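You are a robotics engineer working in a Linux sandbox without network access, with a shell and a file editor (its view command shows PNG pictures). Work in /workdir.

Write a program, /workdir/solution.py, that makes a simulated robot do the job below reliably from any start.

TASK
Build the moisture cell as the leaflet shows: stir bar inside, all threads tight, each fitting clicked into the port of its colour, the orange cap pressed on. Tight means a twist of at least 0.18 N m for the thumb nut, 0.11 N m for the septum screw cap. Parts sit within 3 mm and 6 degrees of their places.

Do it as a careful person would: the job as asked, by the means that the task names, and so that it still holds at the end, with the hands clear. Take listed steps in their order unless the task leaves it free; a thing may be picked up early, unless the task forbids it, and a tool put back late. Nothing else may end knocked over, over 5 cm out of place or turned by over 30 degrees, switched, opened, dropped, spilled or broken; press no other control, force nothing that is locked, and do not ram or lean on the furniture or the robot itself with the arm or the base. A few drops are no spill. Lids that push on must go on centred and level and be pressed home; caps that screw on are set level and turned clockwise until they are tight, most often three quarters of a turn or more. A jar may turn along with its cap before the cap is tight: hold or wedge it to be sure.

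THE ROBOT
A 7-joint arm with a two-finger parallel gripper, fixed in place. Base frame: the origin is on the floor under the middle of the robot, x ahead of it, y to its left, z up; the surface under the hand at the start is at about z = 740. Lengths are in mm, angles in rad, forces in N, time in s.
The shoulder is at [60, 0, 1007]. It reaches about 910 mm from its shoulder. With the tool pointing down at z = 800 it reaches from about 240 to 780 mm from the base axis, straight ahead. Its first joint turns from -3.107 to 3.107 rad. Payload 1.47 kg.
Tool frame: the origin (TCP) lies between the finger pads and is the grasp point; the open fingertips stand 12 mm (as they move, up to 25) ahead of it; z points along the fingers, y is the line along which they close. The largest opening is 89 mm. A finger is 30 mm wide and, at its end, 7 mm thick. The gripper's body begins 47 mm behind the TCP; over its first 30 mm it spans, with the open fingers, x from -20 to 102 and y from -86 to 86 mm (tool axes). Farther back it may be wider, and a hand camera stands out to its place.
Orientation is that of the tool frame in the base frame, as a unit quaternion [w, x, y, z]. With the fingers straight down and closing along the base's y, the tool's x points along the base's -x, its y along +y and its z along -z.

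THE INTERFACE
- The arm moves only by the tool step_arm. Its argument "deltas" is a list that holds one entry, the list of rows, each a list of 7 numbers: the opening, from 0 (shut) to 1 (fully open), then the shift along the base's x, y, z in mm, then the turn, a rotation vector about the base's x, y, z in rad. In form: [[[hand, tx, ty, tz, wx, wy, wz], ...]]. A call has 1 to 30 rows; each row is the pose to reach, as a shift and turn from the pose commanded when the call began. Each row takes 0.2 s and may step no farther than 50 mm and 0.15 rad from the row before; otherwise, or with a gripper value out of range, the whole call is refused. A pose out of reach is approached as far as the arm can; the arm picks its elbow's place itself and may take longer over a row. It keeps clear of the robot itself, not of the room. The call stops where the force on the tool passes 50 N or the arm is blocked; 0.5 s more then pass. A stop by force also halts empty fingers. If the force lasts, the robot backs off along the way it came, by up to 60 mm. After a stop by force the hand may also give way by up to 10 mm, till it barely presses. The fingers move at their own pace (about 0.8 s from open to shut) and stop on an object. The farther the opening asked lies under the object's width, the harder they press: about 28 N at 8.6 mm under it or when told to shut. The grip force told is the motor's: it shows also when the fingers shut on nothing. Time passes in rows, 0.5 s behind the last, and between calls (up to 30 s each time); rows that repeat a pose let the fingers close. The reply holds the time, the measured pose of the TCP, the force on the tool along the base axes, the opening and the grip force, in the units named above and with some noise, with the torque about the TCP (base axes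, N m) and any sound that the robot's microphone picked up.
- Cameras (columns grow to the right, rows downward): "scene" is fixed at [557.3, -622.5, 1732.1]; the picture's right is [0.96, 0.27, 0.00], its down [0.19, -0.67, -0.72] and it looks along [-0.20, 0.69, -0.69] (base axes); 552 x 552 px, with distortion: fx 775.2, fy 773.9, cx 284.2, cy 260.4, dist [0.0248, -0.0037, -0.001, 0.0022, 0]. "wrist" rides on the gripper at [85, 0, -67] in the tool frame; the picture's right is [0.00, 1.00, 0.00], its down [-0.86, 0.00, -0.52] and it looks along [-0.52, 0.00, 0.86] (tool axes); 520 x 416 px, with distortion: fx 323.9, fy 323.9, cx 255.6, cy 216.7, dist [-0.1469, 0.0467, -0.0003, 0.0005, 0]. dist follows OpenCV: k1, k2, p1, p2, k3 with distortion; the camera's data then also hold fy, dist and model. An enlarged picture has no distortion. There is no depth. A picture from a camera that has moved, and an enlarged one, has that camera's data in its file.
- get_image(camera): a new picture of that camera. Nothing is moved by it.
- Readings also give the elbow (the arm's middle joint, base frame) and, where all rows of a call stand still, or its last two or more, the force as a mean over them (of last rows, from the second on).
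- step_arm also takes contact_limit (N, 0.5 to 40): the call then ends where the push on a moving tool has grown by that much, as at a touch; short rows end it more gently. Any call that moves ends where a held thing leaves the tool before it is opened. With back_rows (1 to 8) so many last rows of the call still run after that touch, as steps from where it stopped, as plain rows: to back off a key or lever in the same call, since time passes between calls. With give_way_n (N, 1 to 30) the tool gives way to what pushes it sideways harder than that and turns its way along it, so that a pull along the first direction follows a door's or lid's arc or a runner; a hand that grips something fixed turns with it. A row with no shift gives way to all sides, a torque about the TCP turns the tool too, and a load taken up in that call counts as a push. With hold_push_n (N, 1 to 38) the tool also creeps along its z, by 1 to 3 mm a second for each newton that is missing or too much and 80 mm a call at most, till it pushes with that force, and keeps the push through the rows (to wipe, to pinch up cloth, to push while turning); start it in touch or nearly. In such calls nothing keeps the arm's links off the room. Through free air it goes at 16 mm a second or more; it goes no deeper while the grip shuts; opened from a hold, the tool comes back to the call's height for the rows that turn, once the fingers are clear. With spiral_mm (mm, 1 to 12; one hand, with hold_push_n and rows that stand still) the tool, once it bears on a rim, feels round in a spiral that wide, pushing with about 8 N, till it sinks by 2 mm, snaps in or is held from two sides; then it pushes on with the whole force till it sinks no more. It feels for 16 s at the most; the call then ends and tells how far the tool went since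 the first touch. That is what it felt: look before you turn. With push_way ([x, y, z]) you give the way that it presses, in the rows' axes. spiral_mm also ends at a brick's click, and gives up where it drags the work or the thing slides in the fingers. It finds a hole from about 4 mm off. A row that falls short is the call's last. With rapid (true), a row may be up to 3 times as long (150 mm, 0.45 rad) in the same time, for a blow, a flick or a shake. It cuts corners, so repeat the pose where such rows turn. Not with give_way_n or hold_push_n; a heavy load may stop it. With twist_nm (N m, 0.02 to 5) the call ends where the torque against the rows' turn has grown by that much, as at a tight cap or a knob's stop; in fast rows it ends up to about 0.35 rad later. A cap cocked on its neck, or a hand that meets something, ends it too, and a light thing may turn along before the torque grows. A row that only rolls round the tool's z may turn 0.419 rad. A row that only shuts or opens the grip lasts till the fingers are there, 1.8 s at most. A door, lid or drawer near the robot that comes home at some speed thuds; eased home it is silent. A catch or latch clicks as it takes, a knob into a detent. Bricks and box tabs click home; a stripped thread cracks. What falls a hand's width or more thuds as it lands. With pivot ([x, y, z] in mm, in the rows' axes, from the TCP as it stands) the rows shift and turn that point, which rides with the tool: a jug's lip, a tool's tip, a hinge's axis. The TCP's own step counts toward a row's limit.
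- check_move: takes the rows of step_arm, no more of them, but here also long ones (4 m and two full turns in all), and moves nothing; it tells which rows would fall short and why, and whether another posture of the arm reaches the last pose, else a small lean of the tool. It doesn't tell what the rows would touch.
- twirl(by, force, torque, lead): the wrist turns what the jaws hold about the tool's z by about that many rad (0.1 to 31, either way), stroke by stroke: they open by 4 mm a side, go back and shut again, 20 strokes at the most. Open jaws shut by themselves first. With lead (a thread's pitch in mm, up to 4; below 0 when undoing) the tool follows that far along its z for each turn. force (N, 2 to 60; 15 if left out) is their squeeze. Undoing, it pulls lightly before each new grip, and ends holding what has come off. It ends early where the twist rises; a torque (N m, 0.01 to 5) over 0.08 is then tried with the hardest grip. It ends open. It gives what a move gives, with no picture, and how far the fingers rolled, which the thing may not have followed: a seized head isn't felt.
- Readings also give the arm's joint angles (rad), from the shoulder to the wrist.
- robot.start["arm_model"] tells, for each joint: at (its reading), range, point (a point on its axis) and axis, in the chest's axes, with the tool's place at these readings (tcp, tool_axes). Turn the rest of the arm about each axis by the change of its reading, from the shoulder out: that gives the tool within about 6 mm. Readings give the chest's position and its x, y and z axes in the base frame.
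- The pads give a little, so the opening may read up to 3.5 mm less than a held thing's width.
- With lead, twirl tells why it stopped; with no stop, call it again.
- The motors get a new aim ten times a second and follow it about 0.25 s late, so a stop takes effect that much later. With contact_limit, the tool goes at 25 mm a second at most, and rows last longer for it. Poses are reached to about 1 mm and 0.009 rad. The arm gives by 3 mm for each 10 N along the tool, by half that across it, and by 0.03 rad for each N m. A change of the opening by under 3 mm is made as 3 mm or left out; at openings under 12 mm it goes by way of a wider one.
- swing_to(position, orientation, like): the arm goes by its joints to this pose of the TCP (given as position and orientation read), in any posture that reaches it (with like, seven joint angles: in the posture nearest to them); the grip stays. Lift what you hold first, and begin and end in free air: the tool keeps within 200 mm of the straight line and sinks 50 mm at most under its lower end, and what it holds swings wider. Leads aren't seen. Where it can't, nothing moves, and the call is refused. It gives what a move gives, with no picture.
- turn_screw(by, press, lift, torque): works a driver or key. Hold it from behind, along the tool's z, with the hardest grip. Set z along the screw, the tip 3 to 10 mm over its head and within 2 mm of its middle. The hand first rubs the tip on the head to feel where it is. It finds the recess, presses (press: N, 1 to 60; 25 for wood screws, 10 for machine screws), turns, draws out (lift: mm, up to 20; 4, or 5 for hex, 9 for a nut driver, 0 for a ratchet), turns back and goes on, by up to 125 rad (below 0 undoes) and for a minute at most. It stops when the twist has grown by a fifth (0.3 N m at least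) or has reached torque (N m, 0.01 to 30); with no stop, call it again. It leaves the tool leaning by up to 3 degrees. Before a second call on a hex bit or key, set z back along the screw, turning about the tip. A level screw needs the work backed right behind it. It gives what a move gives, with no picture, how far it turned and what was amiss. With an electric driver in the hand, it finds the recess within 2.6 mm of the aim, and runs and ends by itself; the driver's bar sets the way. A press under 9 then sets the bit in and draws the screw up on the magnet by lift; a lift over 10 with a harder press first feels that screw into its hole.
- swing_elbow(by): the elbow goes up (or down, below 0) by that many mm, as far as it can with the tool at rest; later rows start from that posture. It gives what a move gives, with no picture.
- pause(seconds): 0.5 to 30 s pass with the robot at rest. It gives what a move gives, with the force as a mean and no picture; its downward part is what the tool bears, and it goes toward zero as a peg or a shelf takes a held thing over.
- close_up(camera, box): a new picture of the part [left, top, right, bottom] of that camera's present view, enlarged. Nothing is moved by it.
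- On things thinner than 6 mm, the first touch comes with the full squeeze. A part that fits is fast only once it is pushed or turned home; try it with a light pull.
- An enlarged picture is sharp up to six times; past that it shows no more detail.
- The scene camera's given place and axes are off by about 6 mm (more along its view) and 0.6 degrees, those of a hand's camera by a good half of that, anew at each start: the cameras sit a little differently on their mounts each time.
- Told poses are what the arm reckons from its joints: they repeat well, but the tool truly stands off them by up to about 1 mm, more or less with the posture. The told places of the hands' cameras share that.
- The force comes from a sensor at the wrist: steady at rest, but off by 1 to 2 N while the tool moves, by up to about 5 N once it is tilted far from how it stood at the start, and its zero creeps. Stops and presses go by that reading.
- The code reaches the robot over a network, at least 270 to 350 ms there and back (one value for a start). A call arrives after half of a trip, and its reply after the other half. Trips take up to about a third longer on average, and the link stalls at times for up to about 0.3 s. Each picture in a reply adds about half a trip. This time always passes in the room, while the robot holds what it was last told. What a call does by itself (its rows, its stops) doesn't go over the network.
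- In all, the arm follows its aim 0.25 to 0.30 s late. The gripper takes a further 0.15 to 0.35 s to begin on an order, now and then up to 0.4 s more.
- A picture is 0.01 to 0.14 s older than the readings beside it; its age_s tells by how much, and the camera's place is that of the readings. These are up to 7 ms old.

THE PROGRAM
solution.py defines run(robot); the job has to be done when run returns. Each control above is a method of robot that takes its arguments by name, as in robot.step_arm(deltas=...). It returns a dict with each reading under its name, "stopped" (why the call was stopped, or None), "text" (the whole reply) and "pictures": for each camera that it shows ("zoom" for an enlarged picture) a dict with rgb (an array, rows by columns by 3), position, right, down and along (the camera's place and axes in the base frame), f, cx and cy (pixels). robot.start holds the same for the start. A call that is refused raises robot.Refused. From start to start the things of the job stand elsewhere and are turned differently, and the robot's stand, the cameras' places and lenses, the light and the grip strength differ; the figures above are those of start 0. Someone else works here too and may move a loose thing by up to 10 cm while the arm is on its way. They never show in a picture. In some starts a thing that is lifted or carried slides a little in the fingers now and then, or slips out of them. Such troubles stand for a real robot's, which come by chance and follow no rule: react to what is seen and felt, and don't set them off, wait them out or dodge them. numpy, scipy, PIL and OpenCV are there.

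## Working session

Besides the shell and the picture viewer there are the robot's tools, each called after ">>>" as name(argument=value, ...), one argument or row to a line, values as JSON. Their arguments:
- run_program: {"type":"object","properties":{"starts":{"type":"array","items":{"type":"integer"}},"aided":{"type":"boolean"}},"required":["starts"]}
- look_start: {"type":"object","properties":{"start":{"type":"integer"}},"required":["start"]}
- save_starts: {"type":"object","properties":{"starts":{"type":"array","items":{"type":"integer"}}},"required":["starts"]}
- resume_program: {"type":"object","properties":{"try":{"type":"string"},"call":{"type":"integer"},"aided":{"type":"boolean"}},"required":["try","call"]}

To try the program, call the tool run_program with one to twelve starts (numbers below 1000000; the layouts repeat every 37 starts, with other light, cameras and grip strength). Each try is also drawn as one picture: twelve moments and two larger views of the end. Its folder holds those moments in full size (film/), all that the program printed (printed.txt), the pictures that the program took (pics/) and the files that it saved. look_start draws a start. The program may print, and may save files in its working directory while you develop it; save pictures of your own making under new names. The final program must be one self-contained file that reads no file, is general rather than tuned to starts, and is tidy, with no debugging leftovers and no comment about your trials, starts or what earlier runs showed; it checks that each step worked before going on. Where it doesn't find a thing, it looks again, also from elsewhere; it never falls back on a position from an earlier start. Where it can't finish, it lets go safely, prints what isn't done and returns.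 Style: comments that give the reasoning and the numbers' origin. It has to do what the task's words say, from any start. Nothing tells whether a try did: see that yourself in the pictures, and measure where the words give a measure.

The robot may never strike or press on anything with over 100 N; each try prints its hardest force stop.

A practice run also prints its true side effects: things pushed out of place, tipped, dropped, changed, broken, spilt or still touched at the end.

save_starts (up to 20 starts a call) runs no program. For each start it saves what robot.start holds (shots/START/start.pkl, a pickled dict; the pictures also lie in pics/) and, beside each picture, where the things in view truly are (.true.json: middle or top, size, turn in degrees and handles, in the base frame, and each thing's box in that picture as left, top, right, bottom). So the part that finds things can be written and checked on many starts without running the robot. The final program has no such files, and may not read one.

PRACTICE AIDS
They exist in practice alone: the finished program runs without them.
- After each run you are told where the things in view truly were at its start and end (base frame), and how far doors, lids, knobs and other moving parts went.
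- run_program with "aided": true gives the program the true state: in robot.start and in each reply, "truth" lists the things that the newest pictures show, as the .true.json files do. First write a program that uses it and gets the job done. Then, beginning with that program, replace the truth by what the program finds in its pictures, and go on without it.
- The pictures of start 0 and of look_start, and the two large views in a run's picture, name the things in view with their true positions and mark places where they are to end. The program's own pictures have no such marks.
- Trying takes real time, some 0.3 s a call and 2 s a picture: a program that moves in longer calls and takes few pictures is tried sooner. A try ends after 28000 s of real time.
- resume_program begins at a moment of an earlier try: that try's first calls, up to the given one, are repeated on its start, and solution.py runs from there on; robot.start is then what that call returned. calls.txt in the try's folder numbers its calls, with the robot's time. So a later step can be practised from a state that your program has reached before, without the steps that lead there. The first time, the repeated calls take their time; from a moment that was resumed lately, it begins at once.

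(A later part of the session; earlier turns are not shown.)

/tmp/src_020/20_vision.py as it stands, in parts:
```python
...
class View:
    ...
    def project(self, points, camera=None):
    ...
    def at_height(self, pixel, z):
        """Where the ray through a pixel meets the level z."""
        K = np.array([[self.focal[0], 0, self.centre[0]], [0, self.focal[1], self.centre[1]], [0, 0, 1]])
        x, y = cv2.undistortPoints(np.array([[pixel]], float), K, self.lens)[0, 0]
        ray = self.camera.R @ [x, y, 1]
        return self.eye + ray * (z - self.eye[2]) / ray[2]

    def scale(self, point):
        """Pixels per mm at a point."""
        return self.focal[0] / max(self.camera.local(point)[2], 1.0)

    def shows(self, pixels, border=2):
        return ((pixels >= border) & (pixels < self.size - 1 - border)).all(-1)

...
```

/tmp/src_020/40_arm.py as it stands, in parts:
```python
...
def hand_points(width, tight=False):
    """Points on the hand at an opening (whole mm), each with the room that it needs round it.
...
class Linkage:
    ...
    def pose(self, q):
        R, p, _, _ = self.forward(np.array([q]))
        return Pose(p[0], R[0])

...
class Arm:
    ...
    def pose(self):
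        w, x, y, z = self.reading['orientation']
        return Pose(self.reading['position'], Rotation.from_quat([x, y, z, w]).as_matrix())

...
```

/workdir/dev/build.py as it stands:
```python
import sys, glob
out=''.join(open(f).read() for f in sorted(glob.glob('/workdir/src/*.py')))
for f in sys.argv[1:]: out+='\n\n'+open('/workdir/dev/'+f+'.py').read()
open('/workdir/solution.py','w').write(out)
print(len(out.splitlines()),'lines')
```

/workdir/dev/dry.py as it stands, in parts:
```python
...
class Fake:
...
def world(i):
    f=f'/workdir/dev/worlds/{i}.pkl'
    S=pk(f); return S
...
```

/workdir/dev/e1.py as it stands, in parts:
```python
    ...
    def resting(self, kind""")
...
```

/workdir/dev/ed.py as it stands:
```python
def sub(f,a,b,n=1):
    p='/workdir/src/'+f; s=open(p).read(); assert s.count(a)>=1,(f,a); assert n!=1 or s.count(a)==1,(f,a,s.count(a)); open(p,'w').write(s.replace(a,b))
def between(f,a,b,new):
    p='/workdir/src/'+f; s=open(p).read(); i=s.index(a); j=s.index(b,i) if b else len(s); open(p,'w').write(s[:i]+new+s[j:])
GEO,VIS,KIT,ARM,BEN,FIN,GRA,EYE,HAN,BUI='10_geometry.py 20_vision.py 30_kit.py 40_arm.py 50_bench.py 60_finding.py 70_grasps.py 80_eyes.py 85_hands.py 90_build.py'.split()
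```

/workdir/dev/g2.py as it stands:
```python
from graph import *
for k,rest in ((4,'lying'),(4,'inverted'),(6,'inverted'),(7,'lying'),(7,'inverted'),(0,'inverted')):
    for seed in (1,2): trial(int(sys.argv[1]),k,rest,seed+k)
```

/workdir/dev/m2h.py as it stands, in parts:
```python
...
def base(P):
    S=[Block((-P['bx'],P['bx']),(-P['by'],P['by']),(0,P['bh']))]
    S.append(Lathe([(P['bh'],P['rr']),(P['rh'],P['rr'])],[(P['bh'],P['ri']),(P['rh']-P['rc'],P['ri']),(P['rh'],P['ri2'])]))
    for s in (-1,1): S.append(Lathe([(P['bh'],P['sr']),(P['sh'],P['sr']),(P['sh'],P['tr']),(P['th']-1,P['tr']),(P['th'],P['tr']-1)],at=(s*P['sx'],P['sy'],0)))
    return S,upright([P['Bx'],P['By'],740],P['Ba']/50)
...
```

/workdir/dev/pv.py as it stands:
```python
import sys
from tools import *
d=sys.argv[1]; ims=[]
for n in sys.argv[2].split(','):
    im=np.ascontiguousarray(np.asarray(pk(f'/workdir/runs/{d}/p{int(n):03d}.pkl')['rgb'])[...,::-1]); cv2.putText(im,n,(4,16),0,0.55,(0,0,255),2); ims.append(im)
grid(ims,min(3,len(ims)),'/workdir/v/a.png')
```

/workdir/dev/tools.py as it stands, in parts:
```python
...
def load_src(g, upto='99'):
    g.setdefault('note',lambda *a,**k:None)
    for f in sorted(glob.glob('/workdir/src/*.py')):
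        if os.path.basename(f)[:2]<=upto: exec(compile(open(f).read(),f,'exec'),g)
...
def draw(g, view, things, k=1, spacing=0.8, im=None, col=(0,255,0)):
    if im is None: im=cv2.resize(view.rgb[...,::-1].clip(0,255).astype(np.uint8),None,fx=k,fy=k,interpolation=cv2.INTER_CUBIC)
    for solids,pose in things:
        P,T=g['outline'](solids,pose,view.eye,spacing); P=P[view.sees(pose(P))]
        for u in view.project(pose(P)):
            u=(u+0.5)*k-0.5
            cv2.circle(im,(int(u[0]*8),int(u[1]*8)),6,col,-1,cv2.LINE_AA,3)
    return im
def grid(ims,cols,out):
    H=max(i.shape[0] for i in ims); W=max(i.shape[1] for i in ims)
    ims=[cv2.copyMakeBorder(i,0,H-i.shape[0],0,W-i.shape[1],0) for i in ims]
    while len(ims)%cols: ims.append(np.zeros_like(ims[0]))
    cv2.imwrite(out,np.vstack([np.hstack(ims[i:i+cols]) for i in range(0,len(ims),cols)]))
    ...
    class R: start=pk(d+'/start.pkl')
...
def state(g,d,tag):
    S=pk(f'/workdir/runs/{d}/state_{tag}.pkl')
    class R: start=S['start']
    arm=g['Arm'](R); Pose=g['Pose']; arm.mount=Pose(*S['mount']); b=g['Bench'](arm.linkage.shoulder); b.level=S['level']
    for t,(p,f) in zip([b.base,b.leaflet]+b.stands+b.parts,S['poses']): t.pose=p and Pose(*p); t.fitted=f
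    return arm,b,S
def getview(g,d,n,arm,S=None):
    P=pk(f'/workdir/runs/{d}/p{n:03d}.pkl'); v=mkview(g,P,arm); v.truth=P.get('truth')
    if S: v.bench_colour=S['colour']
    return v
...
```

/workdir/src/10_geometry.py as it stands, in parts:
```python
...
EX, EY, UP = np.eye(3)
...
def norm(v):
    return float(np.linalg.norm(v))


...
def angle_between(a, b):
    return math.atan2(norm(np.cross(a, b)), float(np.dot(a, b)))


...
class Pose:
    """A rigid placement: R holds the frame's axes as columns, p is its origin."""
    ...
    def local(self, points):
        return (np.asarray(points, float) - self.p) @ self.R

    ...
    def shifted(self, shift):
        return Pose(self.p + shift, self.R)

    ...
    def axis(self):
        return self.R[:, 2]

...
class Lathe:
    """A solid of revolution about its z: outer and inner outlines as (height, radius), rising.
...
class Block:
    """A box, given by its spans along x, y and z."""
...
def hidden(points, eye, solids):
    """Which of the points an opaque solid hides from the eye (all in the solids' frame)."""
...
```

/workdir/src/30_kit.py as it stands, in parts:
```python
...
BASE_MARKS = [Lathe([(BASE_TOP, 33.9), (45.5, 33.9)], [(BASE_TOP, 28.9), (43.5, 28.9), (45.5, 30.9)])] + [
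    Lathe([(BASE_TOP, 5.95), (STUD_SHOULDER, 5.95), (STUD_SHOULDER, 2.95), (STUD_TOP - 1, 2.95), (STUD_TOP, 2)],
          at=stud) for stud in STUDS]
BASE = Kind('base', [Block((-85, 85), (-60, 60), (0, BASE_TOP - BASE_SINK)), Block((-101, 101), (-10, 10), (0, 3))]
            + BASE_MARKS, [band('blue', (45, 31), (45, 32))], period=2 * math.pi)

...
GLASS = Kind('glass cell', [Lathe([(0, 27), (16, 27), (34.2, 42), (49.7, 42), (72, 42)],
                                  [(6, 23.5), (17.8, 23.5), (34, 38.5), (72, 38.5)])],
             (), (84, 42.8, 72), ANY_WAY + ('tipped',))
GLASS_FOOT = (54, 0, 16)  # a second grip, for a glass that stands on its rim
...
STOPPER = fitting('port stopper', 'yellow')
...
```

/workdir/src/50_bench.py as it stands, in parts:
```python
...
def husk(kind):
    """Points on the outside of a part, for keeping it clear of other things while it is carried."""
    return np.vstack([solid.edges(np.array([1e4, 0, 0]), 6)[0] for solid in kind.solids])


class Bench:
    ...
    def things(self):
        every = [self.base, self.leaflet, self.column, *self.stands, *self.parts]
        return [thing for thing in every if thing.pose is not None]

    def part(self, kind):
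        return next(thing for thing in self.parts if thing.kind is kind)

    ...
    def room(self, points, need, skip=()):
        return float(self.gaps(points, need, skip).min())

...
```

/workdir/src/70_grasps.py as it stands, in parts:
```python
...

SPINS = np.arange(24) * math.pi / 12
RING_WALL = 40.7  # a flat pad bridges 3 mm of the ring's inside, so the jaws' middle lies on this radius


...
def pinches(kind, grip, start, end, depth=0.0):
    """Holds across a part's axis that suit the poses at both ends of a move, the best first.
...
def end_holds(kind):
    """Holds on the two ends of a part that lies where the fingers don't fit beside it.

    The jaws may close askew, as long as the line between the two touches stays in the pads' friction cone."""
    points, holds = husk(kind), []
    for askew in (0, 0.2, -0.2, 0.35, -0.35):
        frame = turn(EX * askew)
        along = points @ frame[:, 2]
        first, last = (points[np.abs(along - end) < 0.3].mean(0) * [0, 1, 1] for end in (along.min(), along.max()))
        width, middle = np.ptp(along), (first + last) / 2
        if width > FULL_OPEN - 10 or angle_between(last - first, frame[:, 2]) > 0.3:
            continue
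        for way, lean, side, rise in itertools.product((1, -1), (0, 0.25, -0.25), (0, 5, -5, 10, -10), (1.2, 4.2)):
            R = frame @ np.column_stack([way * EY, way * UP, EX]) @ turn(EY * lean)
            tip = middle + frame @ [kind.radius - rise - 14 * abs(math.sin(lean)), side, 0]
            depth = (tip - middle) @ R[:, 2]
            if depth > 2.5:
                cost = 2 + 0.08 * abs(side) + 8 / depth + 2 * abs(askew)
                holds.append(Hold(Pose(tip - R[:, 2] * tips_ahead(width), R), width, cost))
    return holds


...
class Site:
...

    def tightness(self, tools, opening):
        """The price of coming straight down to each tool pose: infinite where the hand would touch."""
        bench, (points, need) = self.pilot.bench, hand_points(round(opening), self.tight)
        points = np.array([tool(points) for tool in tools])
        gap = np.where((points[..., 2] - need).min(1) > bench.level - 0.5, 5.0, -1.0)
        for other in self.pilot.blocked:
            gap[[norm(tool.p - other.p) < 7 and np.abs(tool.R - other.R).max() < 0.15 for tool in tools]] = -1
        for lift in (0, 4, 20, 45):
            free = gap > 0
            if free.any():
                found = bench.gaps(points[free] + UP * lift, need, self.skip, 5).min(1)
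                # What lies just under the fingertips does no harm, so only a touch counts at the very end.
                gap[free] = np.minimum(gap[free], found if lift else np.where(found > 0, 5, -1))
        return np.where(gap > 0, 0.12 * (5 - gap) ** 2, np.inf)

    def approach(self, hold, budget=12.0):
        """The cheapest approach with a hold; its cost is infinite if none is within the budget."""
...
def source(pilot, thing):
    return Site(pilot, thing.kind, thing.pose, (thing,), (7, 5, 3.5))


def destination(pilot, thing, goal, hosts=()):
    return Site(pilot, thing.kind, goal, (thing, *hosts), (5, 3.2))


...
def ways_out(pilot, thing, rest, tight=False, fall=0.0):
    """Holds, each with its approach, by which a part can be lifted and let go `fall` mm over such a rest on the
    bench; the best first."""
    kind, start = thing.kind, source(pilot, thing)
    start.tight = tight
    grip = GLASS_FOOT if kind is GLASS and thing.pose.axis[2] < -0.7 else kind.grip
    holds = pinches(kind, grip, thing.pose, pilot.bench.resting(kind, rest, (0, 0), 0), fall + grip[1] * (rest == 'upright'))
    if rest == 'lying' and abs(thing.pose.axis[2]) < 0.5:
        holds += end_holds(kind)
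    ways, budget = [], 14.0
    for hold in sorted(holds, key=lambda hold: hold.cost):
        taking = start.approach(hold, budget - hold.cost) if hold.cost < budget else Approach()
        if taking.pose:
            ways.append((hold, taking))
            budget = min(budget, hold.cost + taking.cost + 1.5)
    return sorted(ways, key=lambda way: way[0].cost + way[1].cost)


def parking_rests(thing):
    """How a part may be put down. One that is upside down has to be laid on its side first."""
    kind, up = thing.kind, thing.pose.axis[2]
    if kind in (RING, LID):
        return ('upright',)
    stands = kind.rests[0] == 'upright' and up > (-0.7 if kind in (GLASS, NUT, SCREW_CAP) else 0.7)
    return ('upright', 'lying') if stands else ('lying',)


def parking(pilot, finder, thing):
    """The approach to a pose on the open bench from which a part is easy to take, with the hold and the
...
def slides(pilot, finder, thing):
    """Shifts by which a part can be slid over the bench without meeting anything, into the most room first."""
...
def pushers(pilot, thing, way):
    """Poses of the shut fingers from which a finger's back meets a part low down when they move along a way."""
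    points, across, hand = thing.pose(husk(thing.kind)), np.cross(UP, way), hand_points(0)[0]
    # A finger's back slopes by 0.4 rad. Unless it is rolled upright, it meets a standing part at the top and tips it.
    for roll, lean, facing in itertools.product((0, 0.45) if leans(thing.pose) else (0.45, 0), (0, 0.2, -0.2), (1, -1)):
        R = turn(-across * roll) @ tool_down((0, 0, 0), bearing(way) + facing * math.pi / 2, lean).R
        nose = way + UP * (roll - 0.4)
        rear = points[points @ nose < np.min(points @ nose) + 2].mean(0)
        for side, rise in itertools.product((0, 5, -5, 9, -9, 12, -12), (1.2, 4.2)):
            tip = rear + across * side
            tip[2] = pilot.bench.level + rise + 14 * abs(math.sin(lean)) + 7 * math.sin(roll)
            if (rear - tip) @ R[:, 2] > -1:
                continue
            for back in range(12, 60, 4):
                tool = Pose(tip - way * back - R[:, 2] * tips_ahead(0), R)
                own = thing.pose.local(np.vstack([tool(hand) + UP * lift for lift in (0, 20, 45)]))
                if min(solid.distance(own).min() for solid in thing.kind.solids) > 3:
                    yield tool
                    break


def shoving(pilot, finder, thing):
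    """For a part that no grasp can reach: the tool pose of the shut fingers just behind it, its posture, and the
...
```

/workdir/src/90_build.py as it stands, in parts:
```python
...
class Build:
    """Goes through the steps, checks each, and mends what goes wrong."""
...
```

```bash
cd /workdir/dev; cat > e4.py <<'EOF'
from ed import *
between(GRA,"    kind, start = thing.kind, source(pilot, thing)\n","def parking_rests",'''    kind, start = thing.kind, source(pilot, thing)
    start.tight = tight
    end = destination(pilot, thing, pilot.bench.resting(kind, rest, (0, 0), 0).shifted(UP * fall))
    grip = GLASS_FOOT if kind is GLASS and thing.pose.axis[2] < -0.7 else kind.grip
    holds = pinches(kind, grip, thing.pose, end.pose, fall + grip[1] * (rest == 'upright'))
    if rest == 'lying' and abs(thing.pose.axis[2]) < 0.5:
        holds += end_holds(kind)
    ways, budget = [], 14.0
    for hold in sorted(holds, key=lambda hold: hold.cost):
        if hold.cost < budget and end.over_bench([pose * hold.tool for pose in end.poses[:4]], hold.width + 6).any():
            if (taking := start.approach(hold, budget - hold.cost)).pose:
                ways.append((hold, taking))
                budget = min(budget, hold.cost + taking.cost + 1.5)
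    return sorted(ways, key=lambda way: way[0].cost + way[1].cost)


''')
sub(GRA,'''    def tightness(self, tools, opening):
''','''    def over_bench(self, tools, opening):
        """At which of some tool poses the whole hand stays over the bench."""
        points, need = hand_points(round(opening), self.tight)
        return np.array([np.min(tool(points)[:, 2] - need) for tool in tools]) > self.pilot.bench.level - 0.5

    def tightness(self, tools, opening):
''')
sub(GRA,"gap = np.where((points[..., 2] - need).min(1) > bench.level - 0.5, 5.0, -1.0)","gap = np.where(self.over_bench(tools, opening), 5.0, -1.0)")
EOF
python e4.py; (timeout 550 python g2.py 3 > /tmp/a.txt 2>&1 &); timeout 500 python g2.py 8 > /tmp/b.txt 2>&1; sleep 15; cat /tmp/a.txt /tmp/b.txt
```

```text
3 thumb nut lying r 440 ok 7s park thumb nut; park thumb nut
3 thumb nut lying r 738 ok 4s park thumb nut; park thumb nut
3 thumb nut inverted r 440 ok 3s park thumb nut; park thumb nut
3 thumb nut inverted r 738 ok 2s park thumb nut; park thumb nut
3 septum inverted r 711 ok 3s park septum
3 septum inverted r 744 ok 2s park septum
3 septum screw cap lying r 744 ok 6s park septum sc; park septum sc
3 septum screw cap lying r 673 ok 4s park septum sc; park septum sc
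3 septum screw cap inverted r 744 ok 3s park septum sc; park septum sc
3 septum screw cap inverted r 673 ok 3s park septum sc; park septum sc
3 glass cell inverted r 719 ok 3s park glass cel
3 glass cell inverted r 726 ok 4s park glass cel
8 thumb nut lying r 679 ok 4s park thumb nut; park thumb nut
8 thumb nut lying r 687 ok 2s park thumb nut
8 thumb nut inverted r 679 ok 3s park thumb nut; park thumb nut
8 thumb nut inverted r 687 ok 3s park thumb nut; park thumb nut
8 septum inverted r 747 ok 2s park septum
8 septum inverted r 693 ok 2s park septum
8 septum screw cap lying r 693 ok 5s park septum sc; park septum sc
8 septum screw cap lying r 749 ok 4s park septum sc; park septum sc
8 septum screw cap inverted r 693 ok 3s park septum sc; park septum sc
8 septum screw cap inverted r 749 ok 2s park septum sc; park septum sc
8 glass cell inverted r 632 ok 3s park glass cel
8 glass cell inverted r 649 ok 3s park glass cel
```

```bash
cd /workdir/dev; cat > t51.py <<'EOF'
from t50 import *
d='020_start37'; arm,b,S=state(globals(),d,'f053')
v=getview(globals(),d,48,arm,S)
for px,z in (((357,61),3),((313,102),3),((393,103),3),((350,100),6),((338,100),6)):
    print(b.base.pose.local(v.at_height(px,b.level+z)))
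v=getview(globals(),d,51,arm,S)
for px,z in (((705-520,288),6),((706-520,311),3),((682-520,292),3)):
    print(b.base.pose.local(v.at_height(px,b.level+z)))
EOF
python t51.py
```

```text
[106.12 -11.59   2.5 ]
[106.38  10.92   2.5 ]
[ 84.05 -10.61   2.5 ]
[97.68  0.01  5.5 ]
[100.93   3.23   5.5 ]
[99.1   0.35  5.5 ]
[108.72 -10.21   2.5 ]
[ 94.25 -10.14   2.5 ]
```

```bash
cd /workdir/dev; cat > e5.py <<'EOF'
from ed import *
sub(KIT,"""Block((-101, 101), (-10, 10), (0, 3))]
            + BASE_MARKS,""","""Block((-107, 107), (-11, 11), (0, 3))]
            + [Lathe([(3, 4.5), (6.5, 4.5)], at=EX * x) for x in (-98, 98)] + BASE_MARKS,""")
EOF
python e5.py; (timeout 500 python dry.py 1 12 > /tmp/a.txt 2>&1 &); timeout 560 python t44.py 1 12 16 2>&1 | cut -c1-250 | tail -20; sleep 5; cat /tmp/a.txt
```

```text
1 29s lidid 0.61 seang 0.81 drabe 0.51 dosip 0.52 elede 0.53 porer 0.48 drybe 0.52 oraap 0.77 siege 0.64 sepum 0.72 racck 0.65 stond 0.61 sepnd 0.62 siend 0.43 glall 0.50 thuut 0.76 thuut 0.75 sepap 0.72 stiar 0.66
   bad: []
12 30s lidid 0.50 seang 0.80 drabe 0.34 dosip 0.37 elede 0.45 porer 0.58 drybe 0.57 oraap 0.65(-0.04) siege 0.59 sepum 0.58 racck 0.59 stond 0.60 sepnd 0.56 siend 0.41 glall 0.42 thuut 0.70 thuut 0.62(-0.08) sepap 0.67 stiar 0.49
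   bad: []
16 29s lidid 0.66(-0.05) seang 0.81 drabe 0.41 dosip 0.47 elede 0.45 porer 0.52 drybe 0.54 oraap 0.77 siege 0.67 sepum 0.70 racck 0.59(+0.04) stond 0.67 sepnd 0.60 siend 0.44 glall 0.47 thuut 0.77 thuut 0.67 sepap 0.77 stiar 0.57
   bad: ['rack']
```

```bash
cd /workdir/dev; cat t44.py; cat /tmp/a.txt
```

```text
from tools import *
NOTES=[]
def note(*a,**k): NOTES.append(a)
load_src(globals())
if sys.argv[1]=='g':
  arm,b,S=state(globals(),'015_start15','00')
  f=Finder(b); f.area=S['area']; t=b.part(GLASS)
  for n in (40,55):
    t.pose=None; v=getview(globals(),'018_start15',n,arm); v.balance(b.shapes()); f.find(t,[v],GLASS.rests); print(NOTES[-1],t.pose and (t.middle,t.pose.axis))
else:
 for i in map(int,sys.argv[1:]):
    d=f'015_start{i}'; arm,b,S=state(globals(),d,'00'); f=Finder(b); f.area=S['area']
    things=b.parts[:10]+b.stands+b.parts[10:]; old={t:t.pose and t.middle for t in things}
    for t in things: t.pose=None
    views=[getview(globals(),d,n,arm) for n in calls(d,' get_image')[:4]]
    for v in views: v.balance(b.shapes())
    NOTES.clear(); t0=time.time()
    for t in things: f.find(t,views,t.kind.rests[:max(1,2*(t.kind is SIEVE))])
    was=[float(l.split()[-1]) for l in open(f'/workdir/runs/{d}/log.txt') if l.startswith('# find')][:19]
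    print(i,'%.0fs'%(time.time()-t0),' '.join('%s %.2f%s'%(n[1][:3]+n[1][-2:],n[2],'(%+.2f)'%(n[2]-w) if abs(n[2]-w)>.04 else '') for n,w in zip(NOTES,was)))
    print('   bad:',[t.kind.name for t in things if (t.pose is None)!=(old[t] is None) or t.pose and min(norm(t.middle-o) for u,o in old.items() if o is not None and u.kind is t.kind)>2],flush=True)
```

```bash
cd /workdir/dev; sleep 60; cat /tmp/a.txt; pgrep -fa dry.py; cd /workdir; python dev/build.py hook y1; cp -r src /tmp/src_021
```

```text
7838 timeout 500 python dry.py 1 12
2512 lines
```

```bash
sleep 150; cat /tmp/a.txt; pgrep -fa dry.py
```

```text
Trying again: the fingers can not get at the port stopper.
Trying again: the fingers can not get at the port stopper.
Trying again: the fingers can not get at the port stopper.
Trying again: the fingers can not get at the port stopper.
Trying again: the fingers can not get at the port stopper.
Trying again: the fingers can not get at the port stopper.
Trying again: the fingers can not get at the port stopper.
Trying again: the fingers can not get at the port stopper.
1 None FAIL the fingers can not get at the port stopper 250 calls 192s | park port stopper; TROUBLE the fingers can not get at the port stopper; park port stopper; park port stopper; TROUBLE the fingers can not get at the port stopper; park port stopper; park thumb nut; park port stopper; TROUBLE the fingers can not get at the port stopper; park port stopper; TROUBLE the fingers can not get at the port stopper; park port stopper; TROUBLE the fingers can not get at the port stopper; park port stopper; TROUBLE the fingers can not get at the port stopper; park port stopper; TROUBLE the fingers can not get at the port stopper; park port stopper; TROUBLE the fingers can not get at the port stopper;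 park port stopper
12 None ok 325 calls 42s | park septum; drag [543.19 458.75 767.77] [-0.14 -0.14 -0.98] [-49.5  49.5   0. ]; park seal ring
```

```bash
cd /workdir/dev; cat > t52.py <<'EOF'
from dry import *
S=world(1); r=Fake(S['start']); B=Build(r); r.B=B; b=B.bench
B.arm.mount=Pose(*S['mount']); b.level=S['level']; B.eyes.finder.area=S['area']
for t,p in zip([b.base,b.leaflet]+b.stands+b.parts,S['poses']): t.pose=p and Pose(*p)
t=b.part(STOPPER); base=b.base.pose
print(base.local(t.pose.p),base.local(t.pose(UP*50)),b.room(t.pose(husk(STOPPER)),0,(t,)))
for o in b.things():
    if o is not t and norm(o.middle-t.middle)<130: print(o.kind.name,base.local(o.middle))
def go():
    t0=time.time(); p=parking(B.pilot,B.eyes.finder,t); print('parking',p and (p[1].width,p[1].cost,p[2].opening),time.time()-t0)
    print('slides',len(slides(B.pilot,B.eyes.finder,t))); p=shoving(B.pilot,B.eyes.finder,t); print('shove',p and base.R.T@p[2],time.time()-t0)
go()
BASE.solids[1]=Block((-101,101),(-10,10),(0,3)); del BASE.solids[2:4]
go()
EOF
python t52.py; grep close_up ../runs/015_start1/log.txt | head -5; python pv.py 015_start1 15,17,20,23,25,6
```

```text
[102.72  60.22   7.21] [92.23 11.34  7.21] -0.7165211754152985
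base [ 0.   0.  64.6]
parking None 4.642886638641357
slides 43
shove None 8.687893390655518
parking (np.float64(50.99908720212985), np.float64(5.277922077922078), np.float64(64.99908720212986)) 4.388469934463501
slides 43
shove [ 0.8 70.   0. ] 6.6811347007751465
16 close_up None
18 close_up None
21 close_up None
23 close_up None
25 close_up NoneTraceback (most recent call last):
  File "/workdir/dev/pv.py", line 5, in <module>
    im=np.ascontiguousarray(np.asarray(pk(f'/workdir/runs/{d}/p{int(n):03d}.pkl')['rgb'])[...,::-1]); cv2.putText(im,n,(4,16),0,0.55,(0,0,255),2); ims.append(im)
                                       ~~^^^^^^^^^^^^^^^^^^^^^^^^^^^^^^^^^^^^^^^^
  File "/workdir/dev/tools.py", line 8, in pk
    def pk(f): return pickle.load(open(f,'rb'))
                                  ~~~~^^^^^^^^
FileNotFoundError: [Errno 2] No such file or directory: '/workdir/runs/015_start1/p015.pkl'
```

View /workdir/v/a.png

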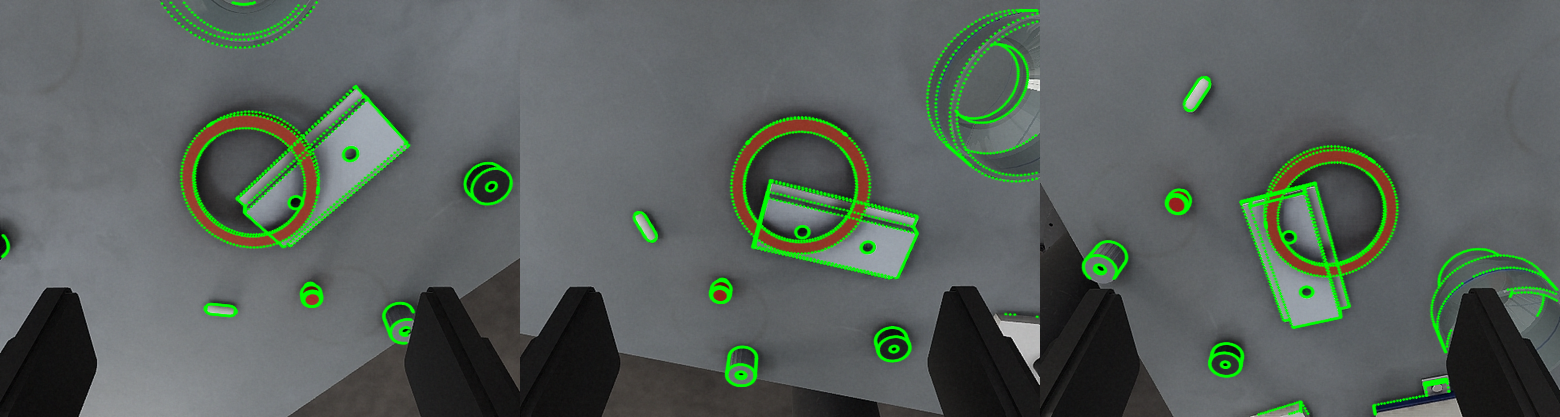

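```bash
cd /workdir/dev; cat > t53.py <<'EOF'
from tools import *
load_src(globals())
ims=[]
for d,ns in (('015_start1',(16,18,21,23,25)),('020_start37',(48,51)),('020_start41',(121,))):
    arm,b,S=state(globals(),d,'00')
    for n in ns:
        v=getview(globals(),d,n,arm,S)
        for x in (-98,98):
            p=b.base.pose([x,0,5]); 
            if not v.shows(v.project(p)[None],20)[0] or hidden(np.array([[x,0,7.]]),b.base.pose.local(v.eye),BASE.solids[:1])[0]: continue
            k=9/v.scale(p); u=v.project(p); im=draw(globals(),v,[(BASE.solids[:4],b.base.pose)],k=k,spacing=2.5)
            im=cv2.getRectSubPix(im,(360,360),tuple(map(float,(u+.5)*k)))
            cv2.putText(im,'%.0f deg'%math.degrees(angle_between(v.eye-p,UP)),(4,16),0,.55,(0,0,255),2); ims.append(im)
grid(ims[:8],4,'/workdir/v/a.png')
EOF
python t53.py
```

```text
(no output)
```

View /workdir/v/a.png

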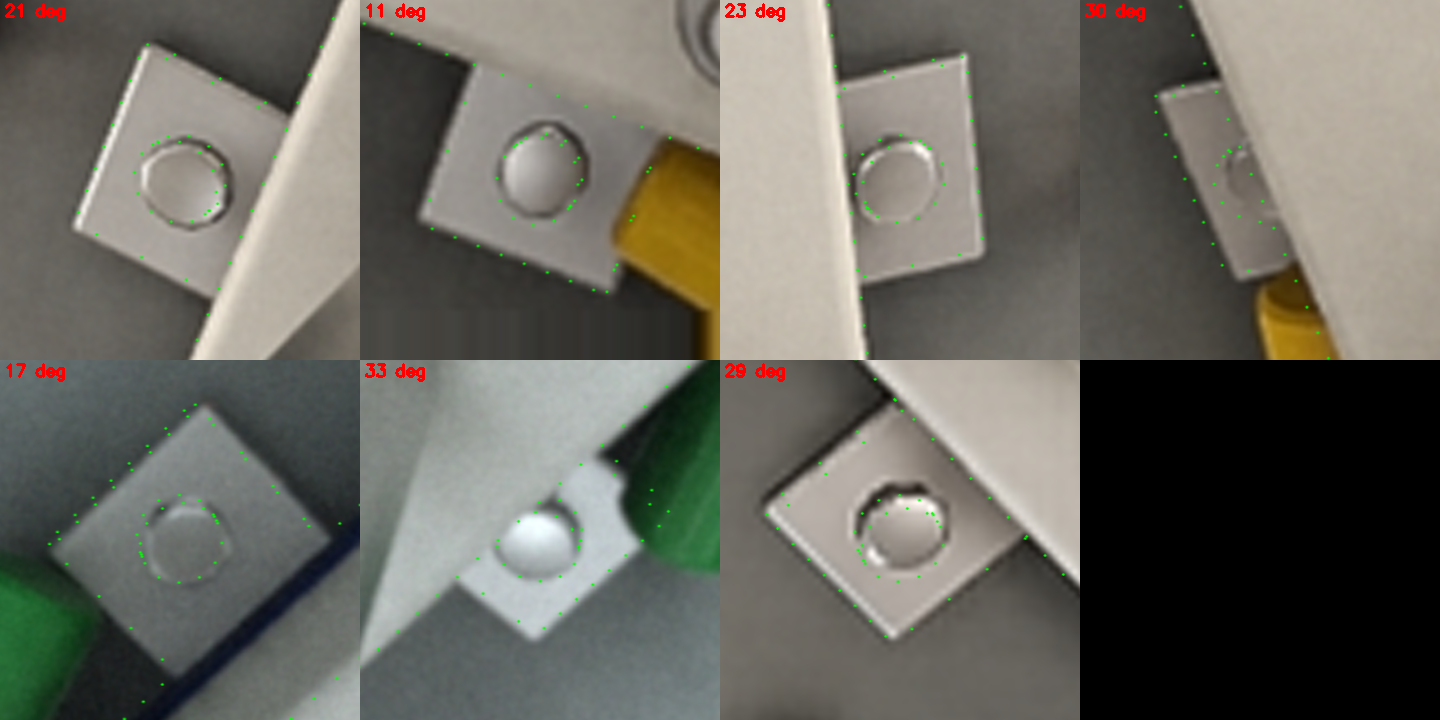

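```bash
cd /workdir/dev; cat > e6.py <<'EOF'
from ed import *
sub(KIT,"[Lathe([(3, 4.5), (6.5, 4.5)], at=EX * x) for x in (-98, 98)]","[Lathe([(3, 5), (4.5, 5)], at=EX * x) for x in (-97.5, 97.5)]")
sub(GRA,"(0, 5, -5, 10, -10), (1.2, 4.2)):","(0, 5, -5, 10, -10), RISES):")
sub(GRA,"(0, 5, -5, 9, -9, 12, -12), (1.2, 4.2)):","(0, 5, -5, 9, -9, 12, -12), RISES):")
sub(GRA,"SPINS = np.arange(24) * math.pi / 12\n","SPINS = np.arange(24) * math.pi / 12\nRISES = (1.2, 4.2, 5.4)  # heights for the fingertips: over the bench, over a stand's foot, over the base's bolts\n")
EOF
python e6.py; python t52.py 2>&1 | head -5; (timeout 400 python dry.py 1 > /tmp/a.txt 2>&1 &);  cat hem.py | head -40; timeout 500 python hem.py 0 10; cat /tmp/a.txt
```

```text
[102.72  60.22   7.21] [92.23 11.34  7.21] -0.7165211754152985
base [ 0.   0.  64.6]
parking (np.float64(50.99908720212985), np.float64(5.277922077922078), np.float64(64.99908720212986)) 5.073051452636719
slides 43
shove [ 0.8 70.   0. ] 8.187077760696411
# parts set against the base as the layouts do; can the planner get them out?
from tools import *
import dry as D
G=vars(D); globals().update({k:v for k,v in G.items() if k not in('__name__',)})
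def case(seed):
    rng=np.random.default_rng(seed); i=int(rng.integers(14)); S=world(i); r=Fake(S['start']); B=Build(r); r.B=B; r.snap=0; b=B.bench
    B.arm.mount=Pose(*S['mount']); b.level=S['level']; B.eyes.finder.area=S['area']
    for t,p in zip([b.base,b.leaflet]+b.stands+b.parts,S['poses']): t.pose=p and Pose(*p)
    loose=[t for t in b.parts if t.kind.rests[0]!='racked' and t.pose]
    t=loose[seed%len(loose)]; t.pose=None; base=b.base.pose
    rest='lying' if t.kind in (BAR,TUBE,STOPPER) else 'upright'
    for _ in range(999):
        p=base(heading(rng.uniform(0,6.29))*(88+t.kind.radius+rng.uniform(0,15))); pose=b.resting(t.kind,rest,p,rng.uniform(0,6.3))
        g=lambda q:min(s.distance(base.local(q(husk(t.kind)))).min() for s in BASE.solids)
        if g(pose)>6: continue
        while g(pose)<0: pose=pose.shifted(unit((p-base.p)*[1,1,0])*.5)
        if b.room(pose(husk(t.kind)),0,(b.base,))>10: break
    t.pose=pose; OUT.clear(); t0=time.time()
    desc='%d w%d %s at %s axis %s gap %.1f'%(seed,i,t.kind.name,base.local(t.middle)[:2].round(),(base.R.T@pose.axis)[:2],g(pose))
    return B,t,desc
if __name__=='__main__':
  for seed in (range(int(sys.argv[1]),int(sys.argv[2])) if len(sys.argv)==3 else map(int,sys.argv[1].split(','))):
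    B,t,desc=case(seed); t0=time.time()
    if any(ways_out(B.pilot,t,rest) for rest in parking_rests(t)): res='easy'
    else:
        try: B.park(t); res='parked'
        except Trouble as e: res='FAIL %s'%e
    print(desc,res,'%.0fs'%(time.time()-t0),[o[:4]+o[o.rfind('['):] for o in OUT if o[:4]=='drag'],flush=True)
0 w11 lid at [-106. -140.] axis [0. 0.] gap 4.6 easy 2s []
1 w6 seal ring at [132. -41.] axis [0. 0.] gap 0.3 easy 0s []
2 w11 port stopper at [-90. -66.] axis [-0.39  0.92] gap 0.4 easy 3s []
3 w11 drying tube at [113.  76.] axis [-0.79 -0.61] gap 0.2 easy 1s []
4 w10 orange cap at [-116.   -9.] axis [0. 0.] gap 0.8 easy 1s []
5 w9 sieve cartridge at [96. 34.] axis [0. 0.] gap 3.0 easy 0s []
6 w6 septum at [111.  -8.] axis [0. 0.] gap 0.0 easy 0s []
7 w13 glass cell at [-130.   46.] axis [0. 0.] gap 2.6 easy 1s []
8 w10 thumb nut at [-72.  73.] axis [0. 0.] gap 0.6 easy 2s []
9 w5 thumb nut at [-113.   10.] axis [0. 0.] gap 0.4 easy 0s []
```

```bash
cd /workdir; sleep 45; cat /tmp/a.txt; python dev/build.py hook y1; cp -r src/* /tmp/src_021/
```

```text
1 None ok 322 calls 42s | park port stopper; park thumb nut
2513 lines
```

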